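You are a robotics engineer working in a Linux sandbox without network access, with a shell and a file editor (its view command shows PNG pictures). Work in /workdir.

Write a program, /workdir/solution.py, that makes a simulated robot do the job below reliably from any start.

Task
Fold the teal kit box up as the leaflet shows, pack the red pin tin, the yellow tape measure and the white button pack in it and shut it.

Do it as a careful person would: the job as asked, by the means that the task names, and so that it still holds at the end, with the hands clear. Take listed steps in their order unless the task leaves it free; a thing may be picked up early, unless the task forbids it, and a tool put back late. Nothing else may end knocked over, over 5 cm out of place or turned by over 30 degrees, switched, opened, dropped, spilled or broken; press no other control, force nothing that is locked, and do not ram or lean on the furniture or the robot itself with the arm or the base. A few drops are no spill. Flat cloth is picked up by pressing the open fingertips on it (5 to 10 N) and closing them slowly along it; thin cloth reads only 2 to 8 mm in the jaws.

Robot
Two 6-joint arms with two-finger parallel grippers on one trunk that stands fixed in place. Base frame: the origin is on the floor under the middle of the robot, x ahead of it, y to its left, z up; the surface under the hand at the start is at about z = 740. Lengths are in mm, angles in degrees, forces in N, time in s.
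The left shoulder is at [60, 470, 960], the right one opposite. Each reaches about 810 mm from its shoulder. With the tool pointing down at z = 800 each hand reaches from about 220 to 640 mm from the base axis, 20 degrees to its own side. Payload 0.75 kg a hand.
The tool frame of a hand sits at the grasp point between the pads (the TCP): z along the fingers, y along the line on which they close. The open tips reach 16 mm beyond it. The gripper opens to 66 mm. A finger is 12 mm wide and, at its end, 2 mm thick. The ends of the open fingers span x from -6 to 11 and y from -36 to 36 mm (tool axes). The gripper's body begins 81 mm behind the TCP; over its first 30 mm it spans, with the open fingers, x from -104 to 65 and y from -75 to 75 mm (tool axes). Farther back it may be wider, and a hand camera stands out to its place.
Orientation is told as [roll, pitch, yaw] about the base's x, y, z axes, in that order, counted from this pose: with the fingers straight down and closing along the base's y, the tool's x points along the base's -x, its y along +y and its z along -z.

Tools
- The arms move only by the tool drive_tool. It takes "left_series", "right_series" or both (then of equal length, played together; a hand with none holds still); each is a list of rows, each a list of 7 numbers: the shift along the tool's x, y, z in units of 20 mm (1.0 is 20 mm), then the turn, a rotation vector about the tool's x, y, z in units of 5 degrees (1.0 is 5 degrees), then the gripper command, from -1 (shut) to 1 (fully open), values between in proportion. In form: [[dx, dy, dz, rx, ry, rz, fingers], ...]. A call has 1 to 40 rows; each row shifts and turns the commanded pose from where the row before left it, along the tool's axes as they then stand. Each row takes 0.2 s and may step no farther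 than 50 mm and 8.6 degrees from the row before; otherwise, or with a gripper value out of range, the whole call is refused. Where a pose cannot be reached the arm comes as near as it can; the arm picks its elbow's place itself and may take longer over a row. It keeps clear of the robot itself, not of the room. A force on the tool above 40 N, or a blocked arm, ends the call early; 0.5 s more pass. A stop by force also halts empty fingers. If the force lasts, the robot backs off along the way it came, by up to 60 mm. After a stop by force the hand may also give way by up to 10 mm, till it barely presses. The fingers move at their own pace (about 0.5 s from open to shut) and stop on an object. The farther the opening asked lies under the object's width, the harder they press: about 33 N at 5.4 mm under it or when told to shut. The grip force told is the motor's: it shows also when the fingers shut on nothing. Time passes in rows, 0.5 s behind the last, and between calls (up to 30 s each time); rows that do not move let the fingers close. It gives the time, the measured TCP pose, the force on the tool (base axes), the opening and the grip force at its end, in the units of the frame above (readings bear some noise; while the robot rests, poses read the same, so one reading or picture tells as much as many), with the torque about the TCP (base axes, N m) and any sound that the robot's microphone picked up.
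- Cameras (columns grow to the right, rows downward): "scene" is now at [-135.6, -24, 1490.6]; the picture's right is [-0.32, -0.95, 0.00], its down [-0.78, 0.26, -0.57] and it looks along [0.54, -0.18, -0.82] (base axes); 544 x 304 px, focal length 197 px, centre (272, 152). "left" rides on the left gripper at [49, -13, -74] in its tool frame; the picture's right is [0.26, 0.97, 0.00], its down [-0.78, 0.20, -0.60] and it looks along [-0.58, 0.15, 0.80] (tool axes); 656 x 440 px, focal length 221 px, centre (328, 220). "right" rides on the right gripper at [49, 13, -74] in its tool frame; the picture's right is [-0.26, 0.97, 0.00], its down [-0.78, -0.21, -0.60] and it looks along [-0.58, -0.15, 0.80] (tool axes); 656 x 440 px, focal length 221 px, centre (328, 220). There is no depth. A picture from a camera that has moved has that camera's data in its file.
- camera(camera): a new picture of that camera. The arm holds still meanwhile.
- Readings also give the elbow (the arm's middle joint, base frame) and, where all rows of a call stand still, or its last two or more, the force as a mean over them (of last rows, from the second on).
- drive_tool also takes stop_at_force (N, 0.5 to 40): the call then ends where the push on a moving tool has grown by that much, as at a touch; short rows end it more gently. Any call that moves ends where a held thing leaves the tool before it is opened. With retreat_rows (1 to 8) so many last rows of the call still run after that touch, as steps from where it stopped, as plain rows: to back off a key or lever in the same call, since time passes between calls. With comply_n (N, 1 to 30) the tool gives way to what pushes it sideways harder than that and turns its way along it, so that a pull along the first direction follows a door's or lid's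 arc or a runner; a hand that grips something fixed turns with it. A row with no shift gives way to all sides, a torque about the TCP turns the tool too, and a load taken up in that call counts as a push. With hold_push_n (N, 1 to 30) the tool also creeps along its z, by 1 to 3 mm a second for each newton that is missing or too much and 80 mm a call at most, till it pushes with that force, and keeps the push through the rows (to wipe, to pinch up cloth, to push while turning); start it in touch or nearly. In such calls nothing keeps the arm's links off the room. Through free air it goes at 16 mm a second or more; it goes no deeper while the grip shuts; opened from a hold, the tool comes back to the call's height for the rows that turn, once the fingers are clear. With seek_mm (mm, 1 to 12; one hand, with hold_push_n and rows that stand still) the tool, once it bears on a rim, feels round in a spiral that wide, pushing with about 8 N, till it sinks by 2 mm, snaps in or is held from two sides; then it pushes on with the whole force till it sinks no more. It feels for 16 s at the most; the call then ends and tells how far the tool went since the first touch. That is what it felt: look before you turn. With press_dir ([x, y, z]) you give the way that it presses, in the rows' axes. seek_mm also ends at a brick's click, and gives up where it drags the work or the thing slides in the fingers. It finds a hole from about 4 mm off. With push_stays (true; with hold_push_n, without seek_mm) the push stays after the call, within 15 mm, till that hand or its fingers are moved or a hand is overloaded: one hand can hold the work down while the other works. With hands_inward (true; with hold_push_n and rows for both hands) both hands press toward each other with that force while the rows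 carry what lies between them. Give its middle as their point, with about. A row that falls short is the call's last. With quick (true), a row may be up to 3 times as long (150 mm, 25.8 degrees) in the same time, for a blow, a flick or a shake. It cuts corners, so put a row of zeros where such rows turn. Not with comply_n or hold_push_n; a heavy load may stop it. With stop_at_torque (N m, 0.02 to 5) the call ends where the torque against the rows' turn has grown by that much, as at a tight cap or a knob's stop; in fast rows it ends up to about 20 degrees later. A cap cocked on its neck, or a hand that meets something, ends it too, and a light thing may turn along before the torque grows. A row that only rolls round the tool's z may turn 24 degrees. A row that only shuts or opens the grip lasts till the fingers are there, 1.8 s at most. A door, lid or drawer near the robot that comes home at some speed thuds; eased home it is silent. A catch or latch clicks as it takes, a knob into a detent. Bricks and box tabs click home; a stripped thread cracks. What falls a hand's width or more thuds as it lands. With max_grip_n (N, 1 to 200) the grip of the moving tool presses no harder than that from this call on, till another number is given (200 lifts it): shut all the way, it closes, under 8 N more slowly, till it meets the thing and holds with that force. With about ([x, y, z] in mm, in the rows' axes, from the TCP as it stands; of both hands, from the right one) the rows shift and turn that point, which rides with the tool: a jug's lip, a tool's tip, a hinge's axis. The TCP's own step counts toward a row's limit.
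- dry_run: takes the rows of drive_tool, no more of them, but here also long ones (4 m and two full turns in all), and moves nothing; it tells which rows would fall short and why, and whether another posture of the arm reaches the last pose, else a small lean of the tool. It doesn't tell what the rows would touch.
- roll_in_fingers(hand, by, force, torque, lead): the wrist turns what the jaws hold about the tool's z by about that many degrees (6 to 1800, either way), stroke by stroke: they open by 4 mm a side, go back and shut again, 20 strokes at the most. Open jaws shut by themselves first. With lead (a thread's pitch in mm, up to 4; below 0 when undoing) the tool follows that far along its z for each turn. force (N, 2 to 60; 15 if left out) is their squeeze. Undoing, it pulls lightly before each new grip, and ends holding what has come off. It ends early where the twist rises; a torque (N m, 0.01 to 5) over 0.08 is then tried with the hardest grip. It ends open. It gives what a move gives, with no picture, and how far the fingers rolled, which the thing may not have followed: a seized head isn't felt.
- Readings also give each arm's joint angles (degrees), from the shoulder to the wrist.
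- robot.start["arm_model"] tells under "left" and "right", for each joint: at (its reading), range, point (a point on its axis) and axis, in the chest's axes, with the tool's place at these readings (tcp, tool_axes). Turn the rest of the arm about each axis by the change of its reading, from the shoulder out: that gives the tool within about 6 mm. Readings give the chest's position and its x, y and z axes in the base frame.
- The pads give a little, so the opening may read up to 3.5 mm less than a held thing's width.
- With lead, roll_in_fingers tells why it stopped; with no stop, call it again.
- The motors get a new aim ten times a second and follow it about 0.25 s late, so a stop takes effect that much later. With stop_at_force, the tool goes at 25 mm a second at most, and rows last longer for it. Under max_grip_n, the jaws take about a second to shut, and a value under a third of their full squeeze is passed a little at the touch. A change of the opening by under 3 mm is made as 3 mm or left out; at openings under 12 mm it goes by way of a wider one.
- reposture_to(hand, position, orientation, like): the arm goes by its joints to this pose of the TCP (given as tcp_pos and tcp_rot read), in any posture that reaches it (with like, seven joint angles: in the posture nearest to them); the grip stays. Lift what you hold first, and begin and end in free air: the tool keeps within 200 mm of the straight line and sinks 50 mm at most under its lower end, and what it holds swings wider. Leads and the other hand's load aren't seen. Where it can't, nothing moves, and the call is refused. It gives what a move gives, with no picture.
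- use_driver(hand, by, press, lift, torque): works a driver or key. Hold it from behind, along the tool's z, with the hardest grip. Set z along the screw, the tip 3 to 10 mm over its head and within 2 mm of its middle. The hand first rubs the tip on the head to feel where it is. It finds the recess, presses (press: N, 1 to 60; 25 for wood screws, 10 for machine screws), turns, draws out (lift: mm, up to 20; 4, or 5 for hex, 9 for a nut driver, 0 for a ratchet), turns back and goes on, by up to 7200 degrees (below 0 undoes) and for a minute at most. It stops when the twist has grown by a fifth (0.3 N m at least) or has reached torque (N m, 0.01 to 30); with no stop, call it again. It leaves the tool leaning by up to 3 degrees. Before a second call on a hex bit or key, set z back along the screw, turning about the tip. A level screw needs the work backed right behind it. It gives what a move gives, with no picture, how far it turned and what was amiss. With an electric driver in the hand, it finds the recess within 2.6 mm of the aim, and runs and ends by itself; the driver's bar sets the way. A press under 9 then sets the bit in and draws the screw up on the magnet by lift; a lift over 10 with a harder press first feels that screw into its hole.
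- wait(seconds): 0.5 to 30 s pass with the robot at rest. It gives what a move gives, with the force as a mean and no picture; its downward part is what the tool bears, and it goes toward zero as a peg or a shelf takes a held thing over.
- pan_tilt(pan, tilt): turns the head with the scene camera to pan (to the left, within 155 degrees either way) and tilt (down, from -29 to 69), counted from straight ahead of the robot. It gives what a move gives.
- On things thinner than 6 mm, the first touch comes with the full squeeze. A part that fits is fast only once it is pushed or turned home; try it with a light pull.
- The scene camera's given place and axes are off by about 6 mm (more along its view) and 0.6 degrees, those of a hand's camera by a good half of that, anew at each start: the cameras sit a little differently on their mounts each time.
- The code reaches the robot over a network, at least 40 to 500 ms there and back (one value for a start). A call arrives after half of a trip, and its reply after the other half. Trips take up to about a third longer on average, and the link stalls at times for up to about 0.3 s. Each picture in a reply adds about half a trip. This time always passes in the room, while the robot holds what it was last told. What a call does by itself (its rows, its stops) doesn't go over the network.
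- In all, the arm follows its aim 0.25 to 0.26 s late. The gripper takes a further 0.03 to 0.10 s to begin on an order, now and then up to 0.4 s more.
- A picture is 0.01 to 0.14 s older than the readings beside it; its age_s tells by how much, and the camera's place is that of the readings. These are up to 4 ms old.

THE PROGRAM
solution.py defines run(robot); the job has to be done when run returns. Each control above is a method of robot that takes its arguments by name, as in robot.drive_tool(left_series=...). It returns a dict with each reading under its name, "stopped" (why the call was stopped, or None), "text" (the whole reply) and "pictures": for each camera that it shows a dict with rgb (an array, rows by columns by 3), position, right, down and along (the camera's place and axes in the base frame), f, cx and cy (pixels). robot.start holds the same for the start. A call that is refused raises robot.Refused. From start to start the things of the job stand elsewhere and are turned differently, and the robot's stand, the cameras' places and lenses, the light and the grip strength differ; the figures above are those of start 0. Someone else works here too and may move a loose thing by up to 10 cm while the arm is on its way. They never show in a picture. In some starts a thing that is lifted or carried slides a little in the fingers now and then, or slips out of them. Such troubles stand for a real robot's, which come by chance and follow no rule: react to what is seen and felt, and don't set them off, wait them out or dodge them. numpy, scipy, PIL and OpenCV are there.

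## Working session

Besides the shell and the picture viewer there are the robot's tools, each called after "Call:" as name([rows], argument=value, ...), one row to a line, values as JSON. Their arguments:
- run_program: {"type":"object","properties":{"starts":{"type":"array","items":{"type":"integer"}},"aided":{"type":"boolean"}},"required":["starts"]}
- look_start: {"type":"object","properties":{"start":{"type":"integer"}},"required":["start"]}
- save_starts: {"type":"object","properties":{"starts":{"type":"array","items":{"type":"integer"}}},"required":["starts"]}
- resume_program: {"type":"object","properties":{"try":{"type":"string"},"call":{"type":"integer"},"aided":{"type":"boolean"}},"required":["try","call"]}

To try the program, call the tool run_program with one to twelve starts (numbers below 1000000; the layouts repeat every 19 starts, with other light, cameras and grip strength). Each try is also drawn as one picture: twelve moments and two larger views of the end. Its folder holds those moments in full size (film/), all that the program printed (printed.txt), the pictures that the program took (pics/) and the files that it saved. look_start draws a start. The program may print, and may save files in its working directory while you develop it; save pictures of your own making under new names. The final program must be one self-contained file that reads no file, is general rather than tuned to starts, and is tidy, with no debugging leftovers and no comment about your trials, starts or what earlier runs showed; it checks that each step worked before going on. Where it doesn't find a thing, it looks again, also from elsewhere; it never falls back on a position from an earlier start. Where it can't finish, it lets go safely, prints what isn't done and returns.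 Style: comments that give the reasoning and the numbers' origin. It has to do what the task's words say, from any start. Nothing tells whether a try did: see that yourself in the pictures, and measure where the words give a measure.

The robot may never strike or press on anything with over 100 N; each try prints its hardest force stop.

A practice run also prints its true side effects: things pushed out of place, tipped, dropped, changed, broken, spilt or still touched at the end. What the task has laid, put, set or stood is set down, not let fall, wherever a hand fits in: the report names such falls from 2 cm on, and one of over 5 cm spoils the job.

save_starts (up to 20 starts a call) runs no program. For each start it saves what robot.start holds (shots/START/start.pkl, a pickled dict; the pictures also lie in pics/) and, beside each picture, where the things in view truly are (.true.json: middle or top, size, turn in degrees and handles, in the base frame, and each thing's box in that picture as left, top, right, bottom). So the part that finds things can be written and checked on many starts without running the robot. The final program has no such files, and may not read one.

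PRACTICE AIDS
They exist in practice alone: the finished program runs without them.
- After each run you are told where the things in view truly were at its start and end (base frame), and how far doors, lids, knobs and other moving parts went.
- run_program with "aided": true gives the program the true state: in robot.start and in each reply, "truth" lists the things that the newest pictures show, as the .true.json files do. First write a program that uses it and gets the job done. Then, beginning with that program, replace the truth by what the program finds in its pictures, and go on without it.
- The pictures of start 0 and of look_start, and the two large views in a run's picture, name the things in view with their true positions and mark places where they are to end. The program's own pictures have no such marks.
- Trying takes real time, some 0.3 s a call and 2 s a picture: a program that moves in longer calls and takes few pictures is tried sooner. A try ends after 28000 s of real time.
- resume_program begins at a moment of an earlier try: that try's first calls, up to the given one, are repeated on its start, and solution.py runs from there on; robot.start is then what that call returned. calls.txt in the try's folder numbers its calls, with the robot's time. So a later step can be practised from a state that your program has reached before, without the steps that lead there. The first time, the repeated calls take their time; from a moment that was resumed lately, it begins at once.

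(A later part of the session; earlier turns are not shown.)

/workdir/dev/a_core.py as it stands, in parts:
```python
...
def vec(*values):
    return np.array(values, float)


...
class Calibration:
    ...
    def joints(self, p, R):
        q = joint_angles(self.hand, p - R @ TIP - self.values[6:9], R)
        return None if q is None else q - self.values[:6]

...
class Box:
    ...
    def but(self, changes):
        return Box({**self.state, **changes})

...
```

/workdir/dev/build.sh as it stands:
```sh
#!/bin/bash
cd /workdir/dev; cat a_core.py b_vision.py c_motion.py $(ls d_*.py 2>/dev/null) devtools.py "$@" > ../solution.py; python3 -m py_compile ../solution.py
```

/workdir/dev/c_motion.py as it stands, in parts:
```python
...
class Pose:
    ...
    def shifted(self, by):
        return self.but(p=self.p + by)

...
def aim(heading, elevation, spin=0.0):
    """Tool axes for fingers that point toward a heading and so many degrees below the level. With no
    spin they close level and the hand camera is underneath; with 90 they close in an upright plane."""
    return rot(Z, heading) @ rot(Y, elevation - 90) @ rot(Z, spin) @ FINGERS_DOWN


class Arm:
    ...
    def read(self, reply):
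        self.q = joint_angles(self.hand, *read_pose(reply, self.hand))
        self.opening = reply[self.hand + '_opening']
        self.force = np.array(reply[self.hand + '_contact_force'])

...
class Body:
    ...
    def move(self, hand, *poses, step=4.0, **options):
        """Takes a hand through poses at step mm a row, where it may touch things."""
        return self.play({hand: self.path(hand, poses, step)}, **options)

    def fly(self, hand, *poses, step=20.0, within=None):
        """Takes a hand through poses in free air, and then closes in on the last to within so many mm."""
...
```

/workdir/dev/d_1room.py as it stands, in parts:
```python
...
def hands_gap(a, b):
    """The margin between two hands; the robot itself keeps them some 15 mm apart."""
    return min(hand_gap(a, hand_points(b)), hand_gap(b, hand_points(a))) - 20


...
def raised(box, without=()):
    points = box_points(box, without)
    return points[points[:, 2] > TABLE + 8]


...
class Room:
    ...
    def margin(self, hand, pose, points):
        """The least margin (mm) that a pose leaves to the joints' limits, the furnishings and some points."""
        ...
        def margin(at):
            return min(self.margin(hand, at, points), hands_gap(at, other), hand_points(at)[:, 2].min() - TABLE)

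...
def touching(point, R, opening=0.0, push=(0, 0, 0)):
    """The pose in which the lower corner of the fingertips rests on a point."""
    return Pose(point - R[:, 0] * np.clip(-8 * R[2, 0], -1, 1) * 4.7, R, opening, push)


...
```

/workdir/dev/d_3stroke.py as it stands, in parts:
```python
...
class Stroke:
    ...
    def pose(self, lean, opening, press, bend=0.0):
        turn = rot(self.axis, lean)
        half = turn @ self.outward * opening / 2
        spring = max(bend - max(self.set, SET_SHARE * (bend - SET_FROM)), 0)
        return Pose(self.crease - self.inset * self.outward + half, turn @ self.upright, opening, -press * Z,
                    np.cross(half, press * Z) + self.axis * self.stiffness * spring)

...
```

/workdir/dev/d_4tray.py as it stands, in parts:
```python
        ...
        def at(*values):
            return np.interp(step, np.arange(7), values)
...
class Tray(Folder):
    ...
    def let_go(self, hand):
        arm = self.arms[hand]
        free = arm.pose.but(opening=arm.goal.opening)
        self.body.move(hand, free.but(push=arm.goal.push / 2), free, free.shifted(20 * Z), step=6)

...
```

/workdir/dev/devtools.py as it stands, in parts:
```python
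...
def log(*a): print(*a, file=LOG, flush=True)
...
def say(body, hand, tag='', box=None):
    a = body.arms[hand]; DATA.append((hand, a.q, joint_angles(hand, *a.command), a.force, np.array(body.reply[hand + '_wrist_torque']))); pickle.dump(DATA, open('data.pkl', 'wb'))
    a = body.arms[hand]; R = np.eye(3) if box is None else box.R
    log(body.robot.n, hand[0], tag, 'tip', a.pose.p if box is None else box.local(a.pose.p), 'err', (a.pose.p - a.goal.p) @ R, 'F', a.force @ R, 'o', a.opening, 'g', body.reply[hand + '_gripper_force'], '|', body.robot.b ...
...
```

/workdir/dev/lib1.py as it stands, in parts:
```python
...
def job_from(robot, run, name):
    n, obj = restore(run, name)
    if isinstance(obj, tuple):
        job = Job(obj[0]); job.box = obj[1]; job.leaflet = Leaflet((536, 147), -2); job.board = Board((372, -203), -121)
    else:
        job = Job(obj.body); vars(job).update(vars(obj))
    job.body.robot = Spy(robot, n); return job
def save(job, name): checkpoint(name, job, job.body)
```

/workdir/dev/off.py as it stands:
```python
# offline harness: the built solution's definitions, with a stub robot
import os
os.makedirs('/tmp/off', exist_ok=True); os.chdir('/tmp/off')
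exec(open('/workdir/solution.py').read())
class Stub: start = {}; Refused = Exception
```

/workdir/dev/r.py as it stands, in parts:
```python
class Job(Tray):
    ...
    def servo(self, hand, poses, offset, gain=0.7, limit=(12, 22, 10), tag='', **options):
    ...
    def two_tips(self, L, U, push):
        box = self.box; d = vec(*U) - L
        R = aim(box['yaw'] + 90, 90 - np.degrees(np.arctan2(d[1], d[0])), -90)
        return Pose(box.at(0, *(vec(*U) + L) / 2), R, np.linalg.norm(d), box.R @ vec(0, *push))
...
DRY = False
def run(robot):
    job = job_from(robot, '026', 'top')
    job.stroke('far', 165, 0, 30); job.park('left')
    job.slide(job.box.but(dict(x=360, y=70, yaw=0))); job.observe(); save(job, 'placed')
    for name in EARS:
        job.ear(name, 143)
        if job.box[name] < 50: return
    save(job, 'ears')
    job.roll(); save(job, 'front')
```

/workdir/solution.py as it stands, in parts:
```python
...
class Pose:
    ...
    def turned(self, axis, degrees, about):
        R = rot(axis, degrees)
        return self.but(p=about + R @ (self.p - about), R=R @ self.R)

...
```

Call:
resume_program(try="026_start16", call=513, aided=true)

```text
start 16: the program ran to its end; ended at 1492 s after 135 calls; force stops 0; side effects: none; picture: runs/027_start16/film.png
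truly, at the start (base frame, mm): teal kit box middle [385.0, 117.0, 741.0], turned -4.0 degrees; red pin tin middle [295.0, -157.0, 759.0], turned -118.0 degrees; teal kit box inside top [385.0, 119.0, 743.0], turned -4.0 degrees; yellow tape measure middle [372.0, -203.0, 758.0], turned -141.0 degrees; white button pack middle [449.0, -249.0, 759.0], turned -125.0 degrees; teal kit box left side middle [270.0, 126.0, 741.0], turned to 0.0 degrees (shut 90.0, open 0.0); teal kit box left front ear middle [263.0, 24.0, 741.0], turned to -0.0 degrees (shut 90.0, open 0.0); teal kit box left back ear middle [278.0, 227.0, 741.0], turned to 0.0 degrees (shut 90.0, open 0.0); teal kit box front wall middle [377.0, 15.0, 741.0], turned to -0.0 degrees (shut 90.0, open 0.0); notions board middle [372.0, -203.0, 744.0], turned -121.0 degrees; teal kit box inner wall middle [373.0, -42.0, 741.0], turned to -0.0 degrees (shut 90.0, open 0.0); teal kit box wall top middle [375.0, -14.0, 741.0], turned to -0.0 degrees (shut 90.0, open 0.0); teal kit box back wall middle [393.0, 219.0, 741.0], turned to -0.0 degrees (shut 90.0, open 0.0); teal kit box left lid wing middle [296.0, 327.0, 741.0], turned to 0.0 degrees (shut 90.0, open 0.0); teal kit box right side middle [499.0, 108.0, 741.0], turned to 0.0 degrees (shut 90.0, open 0.0); teal kit box lid middle [400.0, 316.0, 741.0], turned to 0.0 degrees (shut 90.0, open 0.0)
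truly, at the end (base frame, mm): teal kit box middle [367.0, 82.0, 742.0], turned -3.0 degrees; red pin tin middle [295.0, -157.0, 759.0], turned -118.0 degrees; teal kit box inside top [367.0, 84.0, 743.0], turned -3.0 degrees; yellow tape measure middle [373.0, -194.0, 758.0], turned -142.0 degrees; white button pack middle [450.0, -249.0, 759.0], turned -125.0 degrees; teal kit box inner wall middle [363.0, -6.0, 801.0], turned to 63.2 degrees (shut 90.0, open 0.0); teal kit box back wall middle [372.0, 185.0, 742.0], turned to 0.0 degrees (shut 90.0, open 0.0); teal kit box left back ear middle [308.0, 164.0, 769.0], turned to 78.0 degrees (shut 90.0, open 0.0); teal kit box wall top middle [362.0, -27.0, 785.0], turned to 33.4 degrees (shut 90.0, open 0.0); teal kit box right back ear middle [436.0, 161.0, 770.0], turned to 72.1 degrees (shut 90.0, open 0.0); teal kit box front wall middle [363.0, -10.0, 761.0], turned to 51.0 degrees (shut 90.0, open 0.0); teal kit box left side middle [277.0, 87.0, 767.0], turned to 86.0 degrees (shut 90.0, open 0.0); teal kit box right side middle [459.0, 78.0, 767.0], turned to 83.3 degrees (shut 90.0, open 0.0); teal kit box lid middle [377.0, 281.0, 742.0], turned to -0.0 degrees (shut 90.0, open 0.0); teal kit box left lid wing middle [293.0, 289.0, 761.0], turned to 90.5 degrees (shut 90.0, open 0.0); teal kit box right lid wing middle [461.0, 281.0, 761.0], turned to 91.3 degrees (shut 90.0, open 0.0)
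truly, parts that move: teal kit box left side turns from 90 (shut) to 0 (open) degrees: 0 at the start, 0 to 150 on the way, 86 at the end; teal kit box left front ear turns from 90 (shut) to 0 (open) degrees: -0 at the start, -38.6 to 155.7 on the way, 84.1 at the end; teal kit box left back ear turns from 90 (shut) to 0 (open) degrees: 0 at the start, -38.5 to 153.4 on the way, 78 at the end; teal kit box front wall turns from 90 (shut) to 0 (open) degrees: -0 at the start, -0.3 to 90.5 on the way, 51 at the end; teal kit box inner wall turns from 90 (shut) to 0 (open) degrees: -0 at the start, -0.2 to 118.1 on the way, 63.2 at the end; teal kit box wall top turns from 90 (shut) to 0 (open) degrees: -0 at the start, -0 to 61.6 on the way, 33.4 at the end; teal kit box back wall turns from 90 (shut) to 0 (open) degrees: -0 at the start, -0 to 0.1 on the way, 0 at the end; teal kit box left lid wing turns from 90 (shut) to 0 (open) degrees: 0 at the start, 0 to 90.6 on the way, 90.5 at the end
```

```bash
cd /workdir/dev; ./lg "" 200 | sed 's/ FW=[0-9.]*//; s/ NW=[0-9.]*//; s/ tuck=[0-9.]*//' | grep -v lack
```

```text
/workdir/runs/027_start16
STROKE far from 81 inset 42 room 10
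 520 lean 102 w=55.6 lean 42 in [-41.9 0.9] o 55.5 th 103.3 g 0.1 F [-2.7 2.7 22.9] xy 375.0 151.0 -8.0
 521 fold 165 w=13.0 lean 43 in [-33.3 5.8] o 15.7 th 144.1 g 7.3 F [5.5 -1.8 18.6] xy 375.0 151.0 -8.0
 -> 525 x=372 y=151 yaw=-9 far=83.1 FBE=-3.6 FFE=-3.4 inner=12.4 near=85 NFE=-17.1 top=7.6
 -> 537 x=364 y=80 yaw=-3 FFE=-3.4 inner=12.4 NBE=-17.1 NFE=-17.1 top=7.7
CHECKPOINT placed call 537
EAR far back ear [2, 7, 18, 40, 40] 27 20
 8 miss [-0.8 0. -1.9] 10.6 82.9
 35 miss [0. 0.2 -0.2] 39.1 83.3
 62 miss [1.5 2.5 -1.5] 68.9 82.3
 89 miss [0.8 1.5 -1.1] 92.0 82.3
 116 miss [-1.8 -0.2 2.6] 116.3 81.2
 143 miss [-2.4 -3.6 0.3] 141.6 79.3
 -> 559 x=364 y=81 yaw=-3 far=79.3 FBE=72.2 FFE=-3.4 inner=12.4 near=85 NFE=-17.1 top=7.7
EAR near back ear [2, 4, 16, 33, 9] 28 20
 -3 miss [0.1 -1. 0.5] -4.7 85.0
 26 miss [-0.1 0.4 0.3] 24.7 85.0
 55 miss [0.3 0.9 -0.3] 57.4 82.0
 85 miss [0.9 0.3 1.3] 87.3 83.0
 114 miss [3.1 0.4 2.] 119.5 82.0
 143 miss [4.9 0.9 1.] 153.4 80.1
 -> 578 x=365 y=81 yaw=-3 far=79.3 FBE=72.2 FFE=-3.4 inner=12.4 near=80.1 NBE=78.1 NFE=-17.1 top=7.7
EAR far front ear [24, 24, 33, 34, 40] 13 20
 9 miss [-1.1 -0.7 -0.7] 12.0 81.2
 35 miss [0.5 -1.4 -0.3] 42.3 82.3
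 62 miss [5.1 -2.8 -0.3] 73.0 83.1
 89 miss [1.8 -0.4 1.4] 93.9 83.1
 116 miss [-2.9 1.6 0.8] 117.7 81.0
 143 miss [-4.7 3.4 -0.2] 144.9 79.5
 -> 599 x=366 y=80 yaw=-3 far=73.6 FBE=72.2 FFE=73.5 inner=12.4 near=80.1 NBE=78 NFE=-17.1 top=7.7
EAR near front ear [8, 19, 27, 30, 12] 13 20
 -3 miss [-0.3 -1.7 -1.2] -2.8 80.8
 26 miss [1.1 0.3 1.9] 22.5 81.9
 55 miss [-1. 0.6 0.1] 56.3 83.2
 85 miss [2.6 0.7 2.1] 86.5 83.4
 114 miss [3.3 0. 3.2] 119.9 82.4
 143 miss [6.3 -1.6 2.2] 155.7 81.3
 -> 619 x=366 y=80 yaw=-3 far=73.6 FBE=72.2 FFE=73.5 inner=12.4 near=81.3 NBE=78 NFE=78.9 top=7.7
CHECKPOINT ears call 619
[-4, -5, 11, 31, 45, 40, 34, 32, 32, 32, 32, 31, 30, 28, 25, 23] [208, 196, 181, 157, 119, 102, 92, 82, 68, 52, 33, 18, 4, 2, 5, 7]
 -> 625 x=366 y=80 yaw=-3 far=73.6 FBE=72.2 FFE=73.5 inner=12.4 near=81.3 NBE=78 NFE=78.9 top=7.7
626 L [-189. 5.] U [-180.9 12.] miss [-1.2 1.8 -1.4] off [0. 0. 0.] F [-6.5 -10.7 10.1] g 0.1 | y=80.0 f=-0.0 t=7.8 i=12.0 f=73.6 n=81.3 e=73.5 e=78.9
627 L [-180.4 24.2] U [-160.5 43.4] miss [-2.9 -1.5 -2.3] off [-0.9 1.4 -1.1] F [0.8 -3.5 -2.] g 0.0 | y=82.0 f=5.5 t=23.1 i=26.8 f=73.6 n=81.3 e=73.5 e=78.9
628 L [-162.6 39.] U [-132.7 66.3] miss [-2.6 2.7 0.9] off [-3.2 0.2 -3.] F [0.8 -3.6 -4.8] g 0.1 | y=82.0 f=20.6 t=32.7 i=33.6 f=73.6 n=81.3 e=73.5 e=78.9
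629 L [-127. 47.7] U [-90.5 80.5] miss [0.4 -0.3 0.9] off [-5.3 2.3 -2.3] F [-1.9 -6.2 3.8] g 0.1 | y=82.0 f=48.9 t=41.0 i=32.3 f=73.6 n=81.0 e=73.5 e=79.4
630 L [-108.7 45.2] U [-72.4 78.3] miss [0.8 0.6 2.8] off [-5. 2.1 -1.6] F [-0.3 -4.5 4.5] g 0.0 | y=82.0 f=59.0 t=47.1 i=32.6 f=73.6 n=79.7 e=78.3 e=81.8
631 L [-99.9 41.1] U [-63.5 74.1] miss [0.6 2.7 3.9] off [-4.3 2.6 0.7] F [-2. -6. 5.1] g 0.4 | y=82.0 f=63.5 t=53.6 i=32.3 f=73.6 n=79.6 e=80.2 e=83.0
632 L [-92.3 39.9] U [-53.7 70.9] miss [0.7 1. 2.1] off [-3.8 4.7 3.8] F [-2.7 -5.3 6.8] g 1.8 | y=82.0 f=71.1 t=54.8 i=32.3 f=73.7 n=79.6 e=91.1 e=85.0
633 L [-87.4 43.5] U [-47.3 68.2] miss [1. -1.6 -1.3] off [-3.3 5.5 5.5] F [-1.7 -5.2 7.9] g 1.9 | y=82.0 f=76.4 t=54.8 i=32.7 f=74.5 n=79.6 e=99.5 e=87.7
634 L [-83.9 45.5] U [-42.1 64.9] miss [1.1 -5. -3.7] off [-2.5 4.2 4.4] F [-2.3 -3.6 10.1] g 5.3 | y=82.0 f=81.1 t=54.8 i=33.8 f=76.4 n=80.2 e=107.1 e=94.4
635 L [-81.2 47.2] U [-38.1 61.3] miss [1.5 -7.8 -6.3] off [-1.6 0.2 1.5] F [-0.7 -0.9 10.2] g 7.2 | y=82.0 f=84.9 t=53.2 i=37.1 f=78.6 n=81.1 e=113.5 e=99.7
636 L [-79.2 45.] U [-38.4 53.1] miss [1.2 -8. -5.] off [-0.4 -6. -3.5] F [-1. -1.6 12.3] g 8.5 | y=82.0 f=87.0 t=55.9 i=44.6 f=86.6 n=84.8 e=116.3 e=100.4
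637 L [-89.2 27.2] U [-53.8 28.9] miss [3. 5.5 12.5] off [0.6 -12.4 -7.6] F [-2.5 -5.7 3.8] g 1.3 | y=82.0 f=88.2 t=59.4 i=91.3 f=86.8 n=86.8 e=89.4 e=89.4
638 L [-82.2 26.8] U [-53.8 27.4] miss [5.7 1. 6.9] off [3. -8. 2.4] F [-3.9 -7.6 3.5] g 0.9 | y=82.0 f=88.3 t=58.9 i=93.2 f=86.9 n=86.9 e=89.4 e=89.4
639 L [-77.8 27.8] U [-57.6 28.2] miss [6.3 -1.8 -1.] off [7.5 -7.3 7.9] F [-5.3 -9.6 4.7] g 3.9 | y=82.0 f=88.7 t=58.3 i=99.3 f=87.0 n=87.0 e=89.5 e=89.5
640 L [-76.7 25.5] U [-63.6 25.7] miss [5.3 -1.9 -3.6] off [12. -8.7 7.1] F [0.8 1.4 9.2] g 6.3 | y=82.0 f=90.5 t=60.5 i=110.6 f=87.7 n=87.7 e=90.8 e=90.8
641 pinch L [-75.8 25.2] U [-67.8 25.3] miss [5. -0.2 -3.3] off [12. -10.3 4.3] F [1.9 5.1 7.2] g 32.9 | y=82.0 f=90.4 t=61.6 i=118.0 f=87.9 n=87.9 e=89.9 e=89.9
642 pinch L [-75.8 25.1] U [-67.8 25.2] miss [4.9 -0.2 -3.2] off [12. -10.4 2.] F [-9.4 -14. 15.8] g 33.3 | y=83.0 f=90.4 t=61.5 i=118.1 f=88.0 n=88.0 e=90.0 e=90.0
CHECKPOINT pinched call 642
643 r loose tip [-3.4 -70. 21.4] err [1.6 1.8 -3.8] F [5.2 10.1 -4.1] o 30.7 g 1.5 | x=367 y=83 yaw=-3 far=87.9 FBE=72.1 FFE=89.5 front=88.6 inner=105.7 near=87.9 NBE=78 NFE=89.5 top=52.4
 -> 648 x=367 y=82 yaw=-3 far=83.3 FBE=72.1 front=51 inner=63.2 near=86 NBE=78 top=33.4
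CHECKPOINT front call 648
```

```bash
cd /workdir/dev
cp r.py r_roll.py
python3 - <<'E'
s=open('r_roll.py').read()
s=s[:s.index('def run(robot)')]+'''def ridge(job):
    box = job.box; best = []
    for u in (-70, -55, 55, 70):
        for head in (-90, -70, -110, -50):
            for el in (40, 50, 60):
                for spin in (0, 90, -90, 180):
                    p = touching(box.at(u, -71, 56), aim(box['yaw'] + head, el, spin), 0, -30 * Z)
                    best.append((min(hands_gap(p, job.arms['right'].pose), job.margin('left', p, raised(box, ['front', 'top', 'inner', 'far front ear', 'near front ear']))), u, head, el, spin, p))
    best.sort(key=lambda b: -b[0]); log([b[:5] for b in best[:6]]); return best[0][-1]
def run(robot):
    job = job_from(robot, '027', 'pinched'); body = job.body; job.box = job.box.but(dict(x=366, y=83)); body.heard = ''
    keys = [((-79, 25), (-53, 25), (5, 0)), ((-79, 36), (-53, 36), (5, 3)), ((-79, 46), (-53, 46), (5, 0)), ((-79, 38), (-54, 38), (5, -14)), ((-78.5, 30), (-57, 30), (5, -16)), ((-78, 24), (-60, 24), (5, -16)), ((-78, 18), (-63, 18), (5, -16)), ((-78, 12), (-67, 12), (5, -16))]
    poses = [job.two_tips(*k) for k in keys]
    off = job.servo('right', poses, vec(4, -4, 0), gain=0.5, max_grip_n=25)
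    off = job.servo('right', [poses[-1].but(opening=0)], off, tag='pinch', max_grip_n=200)
    save(job, 'pinched')
    if 'click' not in body.heard:
        p = ridge(job); job.let_go('left'); job.box = job.box.but(dict(front=90, top=70, inner=110))
        body.fly('left', p.but(push=0 * Z).shifted(job.box.R[:, 1] * 80 + 15 * Z), p.but(push=0 * Z).shifted(10 * Z), step=12, within=2)
        for f in (0, 8, 16, 24, 32):
            body.move('left', p.but(push=-f * Z), step=4); say(body, 'left', f, job.box)
            if 'click' in body.heard: break
        job.let_go('left')
    loose = job.arms['right'].pose.but(opening=30)
    body.move('right', loose, loose, step=8); say(body, 'right', 'loose', job.box)
    body.move('right', loose.shifted(70 * Z), step=8)
    job.let_go('left'); job.observe('right', 'left'); save(job, 'front')
'''
open('r.py','w').write(s)
E
./build.sh lib1.py r.py; cat > t5.py <<'E'
exec(open('/workdir/dev/off.py').read())
DRY = True; log = print
job = job_from(Stub, '027', 'pinched'); ridge(job)
E
python3 t5.py
```

```text
[(np.float64(-15.810146776531035), 70, -90, 40, -90), (np.float64(-17.664574054204294), 55, -110, 40, 0), (np.float64(-17.68057769110142), 70, -110, 40, 0), (np.float64(-18.633015885647993), 70, -110, 40, -90), (np.float64(-20.588912744729505), 70, -110, 40, 90), (np.float64(-21.399794323429326), 70, -110, 40, 180)]
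```

```bash
cd /workdir/dev; cat > t5.py <<'E'
exec(open('/workdir/dev/off.py').read())
DRY = True; log = print
job = job_from(Stub, '027', 'pinched')
for u in (-50, 50):
    pose = job.two_tips((-78, 15), (-68, 15), (0, 0)).shifted(job.box.R[:, 0] * u); job.arms['right'].q = job.arms['right'].joints(pose); print(u, job.margin('right', pose, np.zeros((1, 3))), pose.R[:, 0]); ridge(job)
E
python3 t5.py
```

```text
-50 43.828460632246944 [-1.   0.1  0. ]
[(np.float64(-4.693211501612119), 70, -110, 40, 0), (np.float64(-7.9683336445213815), 55, -110, 40, 0), (np.float64(-8.145428785088797), 70, -90, 40, 0), (np.float64(-9.163090229071777), 70, -110, 40, 90), (np.float64(-9.163090229071777), 70, -110, 40, -90), (np.float64(-10.748060207665077), 70, -110, 40, 180)]
50 1.6043074391058951 [-1.   0.1  0. ]
[(np.float64(9.12849513304738), -55, -70, 40, 90), (np.float64(8.275054650905844), -55, -50, 60, 90), (np.float64(4.368278851365886), -70, -70, 40, 90), (np.float64(1.3625732117115206), -55, -70, 40, 0), (np.float64(0.6279732110820078), -70, -70, 60, 0), (np.float64(0.17461395377165445), -55, -70, 40, 180)]
```

```bash
cd /workdir/dev; python3 - <<'E'
s=open('r.py').read()
s=s.replace("""        p = ridge(job); job.let_go('left')""","""        side = job.two_tips((-78, 20), (-64, 20), (6, 0)); body.move('right', side, side.shifted(job.box.R[:, 0] * 52)); body.move('right', side.shifted(job.box.R[:, 0] * 52).but(opening=0)); say(body, 'right', 'side', job.box)
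        p = ridge(job); job.let_go('left')""")
s=s.replace("body.fly('left', p.but(push=0 * Z).shifted(job.box.R[:, 1] * 80 + 15 * Z), p.but","body.fly('left', job.arms['left'].goal.shifted(55 * Z), p.but(push=0 * Z).shifted(job.box.R[:, 1] * 80 + 25 * Z), p.but")
open('r.py','w').write(s)
E
./build.sh lib1.py r.py
```

```text
(no output)
```

Call:
resume_program(try="027_start16", call=642, aided=true)

```text
start 16: the program ran to its end; ended at 1532 s after 28 calls; force stops 0; side effects: kit box front is still touched; kit box inner is still touched; picture: runs/028_start16/film.png
truly, at the start (base frame, mm): teal kit box middle [385.0, 117.0, 741.0], turned -4.0 degrees; red pin tin middle [295.0, -157.0, 759.0], turned -118.0 degrees; teal kit box inside top [385.0, 119.0, 743.0], turned -4.0 degrees; yellow tape measure middle [372.0, -203.0, 758.0], turned -141.0 degrees; white button pack middle [449.0, -249.0, 759.0], turned -125.0 degrees; teal kit box left side middle [270.0, 126.0, 741.0], turned to 0.0 degrees (shut 90.0, open 0.0); teal kit box left front ear middle [263.0, 24.0, 741.0], turned to -0.0 degrees (shut 90.0, open 0.0); teal kit box left back ear middle [278.0, 227.0, 741.0], turned to 0.0 degrees (shut 90.0, open 0.0); teal kit box front wall middle [377.0, 15.0, 741.0], turned to -0.0 degrees (shut 90.0, open 0.0); notions board middle [372.0, -203.0, 744.0], turned -121.0 degrees; teal kit box inner wall middle [373.0, -42.0, 741.0], turned to -0.0 degrees (shut 90.0, open 0.0); teal kit box wall top middle [375.0, -14.0, 741.0], turned to -0.0 degrees (shut 90.0, open 0.0); teal kit box back wall middle [393.0, 219.0, 741.0], turned to -0.0 degrees (shut 90.0, open 0.0); teal kit box left lid wing middle [296.0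, 327.0, 741.0], turned to 0.0 degrees (shut 90.0, open 0.0); teal kit box right side middle [499.0, 108.0, 741.0], turned to 0.0 degrees (shut 90.0, open 0.0); teal kit box lid middle [400.0, 316.0, 741.0], turned to 0.0 degrees (shut 90.0, open 0.0)
truly, at the end (base frame, mm): teal kit box middle [420.0, 75.0, 796.0], turned -3.0 degrees; red pin tin middle [295.0, -157.0, 759.0], turned -118.0 degrees; teal kit box inside top [421.0, 77.0, 797.0], turned -3.0 degrees; yellow tape measure middle [373.0, -194.0, 758.0], turned -142.0 degrees; white button pack middle [450.0, -249.0, 759.0], turned -125.0 degrees; teal kit box wall top middle [418.0, 10.0, 866.0], turned to 42.3 degrees (shut 90.0, open 0.0); teal kit box inner wall middle [418.0, 27.0, 847.0], turned to 95.5 degrees (shut 90.0, open 0.0); teal kit box front wall middle [417.0, 4.0, 838.0], turned to 85.6 degrees (shut 90.0, open 0.0); teal kit box left side middle [331.0, 84.0, 821.0], turned to 88.1 degrees (shut 90.0, open 0.0); teal kit box right side middle [510.0, 76.0, 821.0], turned to 88.1 degrees (shut 90.0, open 0.0); teal kit box right back ear middle [487.0, 158.0, 804.0], turned to 71.8 degrees (shut 90.0, open 0.0); teal kit box back wall middle [425.0, 175.0, 774.0], turned to 0.9 degrees (shut 90.0, open 0.0); teal kit box left lid wing middle [345.0, 280.0, 774.0], turned to 90.3 degrees (shut 90.0, open 0.0); box leaflet middle [631.0, 147.0, 873.0], turned -92.0 degrees; notions board middle [372.0, -203.0, 744.0], turned -121.0 degrees; teal kit box lid middle [429.0, 270.0, 755.0], turned to 0.8 degrees (shut 90.0, open 0.0)
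truly, parts that move: teal kit box left side turns from 90 (shut) to 0 (open) degrees: 0 at the start, 0 to 88.1 on the way, 88.1 at the end; teal kit box left front ear turns from 90 (shut) to 0 (open) degrees: -0 at the start, -17.1 to 155.7 on the way, 89.2 at the end; teal kit box left back ear turns from 90 (shut) to 0 (open) degrees: 0 at the start, 0 to 0 on the way, 0 at the end; teal kit box front wall turns from 90 (shut) to 0 (open) degrees: -0 at the start, -0.3 to 90.5 on the way, 85.6 at the end; teal kit box inner wall turns from 90 (shut) to 0 (open) degrees: -0 at the start, -0 to 120.8 on the way, 95.5 at the end; teal kit box wall top turns from 90 (shut) to 0 (open) degrees: -0 at the start, -0 to 61.6 on the way, 42.3 at the end; teal kit box back wall turns from 90 (shut) to 0 (open) degrees: -0 at the start, -1.8 to 5.2 on the way, 0.9 at the end; teal kit box left lid wing turns from 90 (shut) to 0 (open) degrees: 0 at the start, 0 to 90.3 on the way, 90.3 at the end
```

```bash
cd /workdir/dev; ./lg "" 200 | sed 's/ FW=[0-9.]*//; s/ NW=[0-9.]*//; s/ tuck=[0-9.]*//' | grep -v lack
```

```text
/workdir/runs/028_start16
643 L [-80. 21.9] U [-53.2 22.1] miss [3.5 0.6 3.] off [4. -4. 0.] F [-7.5 -14.8 -0.8] g 2.7 | y=83.0 f=89.4 t=49.8 i=102.2 f=87.2 n=87.9 e=89.6 e=89.6
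644 L [-79.1 32.2] U [-52.1 32.2] miss [1.4 -0.4 3.8] off [5.8 -3.7 1.5] F [-0.7 -3.1 -7.] g 3.7 | y=83.0 f=90.5 t=45.5 i=97.5 f=86.8 n=87.7 e=91.2 e=90.0
645 L [-78.6 43.1] U [-51.9 43.3] miss [-0.5 -0.7 2.8] off [6.5 -3.9 3.4] F [0.2 0. -6.5] g 2.2 | y=83.0 f=90.3 t=41.5 i=86.4 f=86.5 n=87.4 e=91.0 e=89.8
 ! 646 ['stopped in row 2 (right hand): the held thing left the tool; the commanded pose is now the measured one']
647 L [-81.2 37.5] U [-56. 37.6] miss [-3.3 2.1 0.4] off [6.2 -4.3 4.8] F [2.2 5.3 3.4] g 0.6 | y=84.0 f=88.0 t=46.5 i=96.3 f=85.9 n=87.1 e=89.3 e=89.4
648 L [-79.3 26.2] U [-59.1 26.1] miss [-2.5 1.5 3.9] off [4.6 -3.2 5.] F [1.2 3.5 5.6] g 1.6 | y=84.0 f=89.1 t=53.1 i=106.7 f=86.9 n=87.1 e=89.5 e=89.5
649 L [-79.9 23.3] U [-62.2 23.2] miss [-1.3 2.1 0.7] off [3.3 -2.5 7.] F [5.7 10.2 0.2] g 0.9 | y=83.0 f=89.4 t=54.6 i=110.2 f=87.2 n=87.3 e=89.5 e=89.5
650 L [-79.9 17.6] U [-65.6 17.5] miss [-0.9 2.3 0.4] off [2.7 -1.4 7.3] F [1.3 2.1 5.] g 1.9 | y=83.0 f=89.9 t=56.3 i=115.8 f=87.7 n=87.7 e=89.7 e=89.7
651 L [-79.5 13.2] U [-68.2 13.1] miss [-1. 1.4 -1.1] off [2.3 -0.3 7.6] F [0.7 0.6 7.9] g 3.5 | y=83.0 f=90.4 t=57.2 i=119.5 f=87.8 n=87.8 e=89.9 e=89.9
652 pinch L [-78.4 12.4] U [-70.1 12.3] miss [-0.9 1.8 -0.3] off [1.8 0.4 7.] F [-3. -6.2 3.7] g 19.5 | y=83.0 f=90.5 t=58.8 i=120.6 f=87.8 n=87.8 e=90.0 e=90.0
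CHECKPOINT pinched call 652
654 r side tip [39.5 -60.7 23.3] err [-12.5 10.3 3.3] F [-4.7 -5.2 -2.4] o 10.3 g 30.0 | x=393 y=93 yaw=8 back=1.9 far=87.8 FBE=72 FFE=90 front=90.5 inner=120.8 lid=0.6 near=87.9 NFE=90 tilt=3
[(np.float64(-0.07980977134234024), -70, -70, 40, 90), (np.float64(-0.9808060461467676), -55, -70, 40, 90), (np.float64(-2.0374217831333965), -55, -50, 50, 90), (np.float64(-4.166672922257462), -55, -
659 l 0 tip [-70.1 -69.8 55.6] err [-0.1 1.2 -0.4] F [-1.5 0.7 3.9] o 0.0 g 25.9 | x=412 y=95 yaw=-2 back=-1.8 far=87.9 FBE=72 FFE=90 front=90.5 inner=119.5 lid=-0.6 near=88 NFE=90 tilt=2 top=60 z=752
660 l 8 tip [-72.9 -64.2 44.2] err [-2.9 6.8 -11.8] F [-1.8 -0.2 2.4] o 0.0 g 26.0 | x=412 y=95 yaw=-2 back=-1.8 far=87.9 FBE=72 FFE=90 front=90.5 inner=119.5 lid=-0.6 near=88 NFE=90 tilt=2 top=60 z=7
661 l 16 tip [-73.7 -58.4 39.5] err [-3.7 12.6 -16.5] F [1.4 -1.2 0.6] o 0.0 g 26.0 | x=412 y=95 yaw=-2 back=-1.8 far=87.9 FBE=72 FFE=90 front=90.5 inner=119.5 lid=-0.6 near=88 NFE=90 tilt=2 top=60 z=
662 l 24 tip [-79.8 -50.8 27.7] err [-9.8 20.2 -28.3] F [0.2 -1. 1.5] o 0.0 g 26.2 | x=412 y=95 yaw=-2 back=-1.8 far=87.9 FBE=72 FFE=90 front=90.5 inner=119.5 lid=-0.6 near=88 NFE=90 tilt=2 top=60 z=7
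663 l 32 tip [-85.1 -42. 13.4] err [-15.1 29. -42.6] F [1.1 -1.1 2.1] o 0.0 g 25.6 | x=412 y=95 yaw=-2 back=-1.8 far=87.9 FBE=72 FFE=90 front=90.5 inner=119.5 lid=-0.6 near=88 NFE=90 tilt=2 top=60 z=7
665 r loose tip [56.9 -61.6 31.] err [10.4 -1.3 5.9] F [7.3 10.8 -2.6] o 28.7 g 2.1 | x=421 y=85 yaw=-2 far=88.1 FBE=71.8 FFE=89.3 front=86.8 inner=101 near=88.1 NFE=89.3 top=42.5
 -> 670 x=420 y=75 yaw=-3 back=0.9 far=88.1 FBE=71.8 front=85.6 inner=95.5 lid=0.8 near=88.1 tilt=13 top=42.3 z=796
CHECKPOINT front call 670
```

```bash
cd /workdir/dev; ls -ld --time-style=full-iso ../runs/02[3-8]*/{solution.py,film.png} | awk '{print $7,$9}'
cat > t5.py <<'E'
exec(open('/workdir/dev/off.py').read())
DRY = True; log = print
job = job_from(Stub, '027', 'pinched'); p0 = job.arms['right'].pose
for tilt in (-28, 28):
    pose = p0.turned(job.box.R[:, 1], tilt, p0.p); q = job.arms['right'].joints(pose)
    if q is None: print(tilt, 'no'); continue
    job.arms['right'].q = q; print(tilt, job.margin('right', pose, raised(job.box, ['front', 'top', 'inner', 'far front ear', 'near front ear']))); ridge(job)
E
python3 t5.py
```

```text
00:00:00.000000000 ../runs/023_start16/film.png
15:18:43.023792488 ../runs/023_start16/solution.py
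00:00:00.000000000 ../runs/024_start16/film.png
15:34:40.581805126 ../runs/024_start16/solution.py
00:00:00.000000000 ../runs/025_start16/film.png
16:14:04.637028819 ../runs/025_start16/solution.py
00:00:00.000000000 ../runs/026_start16/film.png
16:22:28.846240087 ../runs/026_start16/solution.py
00:00:00.000000000 ../runs/027_start16/film.png
16:48:28.173723914 ../runs/027_start16/solution.py
00:00:00.000000000 ../runs/028_start16/film.png
17:43:26.957071846 ../runs/028_start16/solution.py
-28 17.950303874695113
[(np.float64(8.788898785594938), 70, -110, 40, 0), (np.float64(-1.0809431249799033), 70, -110, 50, 0), (np.float64(-1.9570296213269458), 70, -110, 40, 180), (np.float64(-2.2103879804397195), 70, -90, 40, 0), (np.float64(-2.4435950728317195), 70, -110, 40, -90), (np.float64(-2.6652172199062605), 70, -110, 40, 90)]
28 no
```

```bash
cd /workdir/dev; ls -la; wc -l *.py
```

```text
total 236
drwxr-xr-x 2 agent agent  4096 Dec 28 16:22 .
drwxr-xr-x 9 agent agent  4096 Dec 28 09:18 ..
-rw-r--r-- 1 agent agent  9082 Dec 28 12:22 a_core.py
-rw-r--r-- 1 agent agent 14426 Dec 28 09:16 b_vision.py
-rw-r--r-- 1 agent agent  5032 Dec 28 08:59 ba.py
-rwxr-xr-x 1 agent agent   164 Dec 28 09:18 build.sh
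-rw-r--r-- 1 agent agent  9120 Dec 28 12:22 c_motion.py
-rw-r--r-- 1 agent agent  2154 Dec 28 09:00 cal.py
-rw-r--r-- 1 agent agent  7543 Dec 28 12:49 d_1room.py
-rw-r--r-- 1 agent agent  6147 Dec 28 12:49 d_2place.py
-rw-r--r-- 1 agent agent  7127 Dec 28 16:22 d_3stroke.py
-rw-r--r-- 1 agent agent  8452 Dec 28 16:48 d_4tray.py
-rw-r--r-- 1 agent agent  3647 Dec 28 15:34 devtools.py
-rw-r--r-- 1 agent agent  2331 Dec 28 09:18 e1.py
-rw-r--r-- 1 agent agent  2109 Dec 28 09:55 e2.py
-rw-r--r-- 1 agent agent  3033 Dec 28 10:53 e3.py
-rw-r--r-- 1 agent agent  1834 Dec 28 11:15 e4.py
-rw-r--r-- 1 agent agent  1360 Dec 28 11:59 e5.py
-rw-r--r-- 1 agent agent  2948 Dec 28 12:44 e6.py
-rw-r--r-- 1 agent agent   697 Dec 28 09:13 env.py
-rw-r--r-- 1 agent agent  3257 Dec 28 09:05 fing.py
-rw-r--r-- 1 agent agent  1209 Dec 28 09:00 hinges.py
-rw-r--r-- 1 agent agent  2331 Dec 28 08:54 kin.py
-rwxr-xr-x 1 agent agent   163 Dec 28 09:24 lg
-rw-r--r-- 1 agent agent   794 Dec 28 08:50 lib0.py
-rw-r--r-- 1 agent agent  1609 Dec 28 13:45 lib1.py
-rw-r--r-- 1 agent agent  1326 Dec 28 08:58 mont.py
-rw-r--r-- 1 agent agent   228 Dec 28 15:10 off.py
-rw-r--r-- 1 agent agent  7012 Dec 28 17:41 r.py
-rw-r--r-- 1 agent agent  5116 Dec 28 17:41 r_roll.py
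-rw-r--r-- 1 agent agent  1162 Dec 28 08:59 rect.py
-rw-r--r-- 1 agent agent  2667 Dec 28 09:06 rob0.py
-rw-r--r-- 1 agent agent  1235 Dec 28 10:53 stiff.py
-rw-r--r-- 1 agent agent   936 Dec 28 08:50 t1.py
-rw-r--r-- 1 agent agent  1481 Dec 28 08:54 t2.py
-rw-r--r-- 1 agent agent   613 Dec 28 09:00 t3.py
-rw-r--r-- 1 agent agent  1254 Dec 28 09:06 t4.py
-rw-r--r-- 1 agent agent   447 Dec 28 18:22 t5.py
-rw-r--r-- 1 agent agent   762 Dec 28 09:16 test1.py
-rw-r--r-- 1 agent agent   756 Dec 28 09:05 trk.py
-rw-r--r-- 1 agent agent   497 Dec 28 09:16 trk2.py
-rw-r--r-- 1 agent agent   584 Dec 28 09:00 trueposes.npy
-rw-r--r-- 1 agent agent   914 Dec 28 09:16 util.py
   220 a_core.py
   277 b_vision.py
    70 ba.py
   186 c_motion.py
    26 cal.py
   156 d_1room.py
   110 d_2place.py
   133 d_3stroke.py
   148 d_4tray.py
    52 devtools.py
    31 e1.py
    33 e2.py
    42 e3.py
    26 e4.py
    20 e5.py
    40 e6.py
    13 env.py
    45 fing.py
    22 hinges.py
    41 kin.py
    17 lib0.py
    23 lib1.py
    20 mont.py
     5 off.py
    83 r.py
    64 r_roll.py
    17 rect.py
    46 rob0.py
    27 stiff.py
    19 t1.py
    22 t2.py
    14 t3.py
    25 t4.py
     7 t5.py
    11 test1.py
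    13 trk.py
     9 trk2.py
    15 util.py
  2128 total
```

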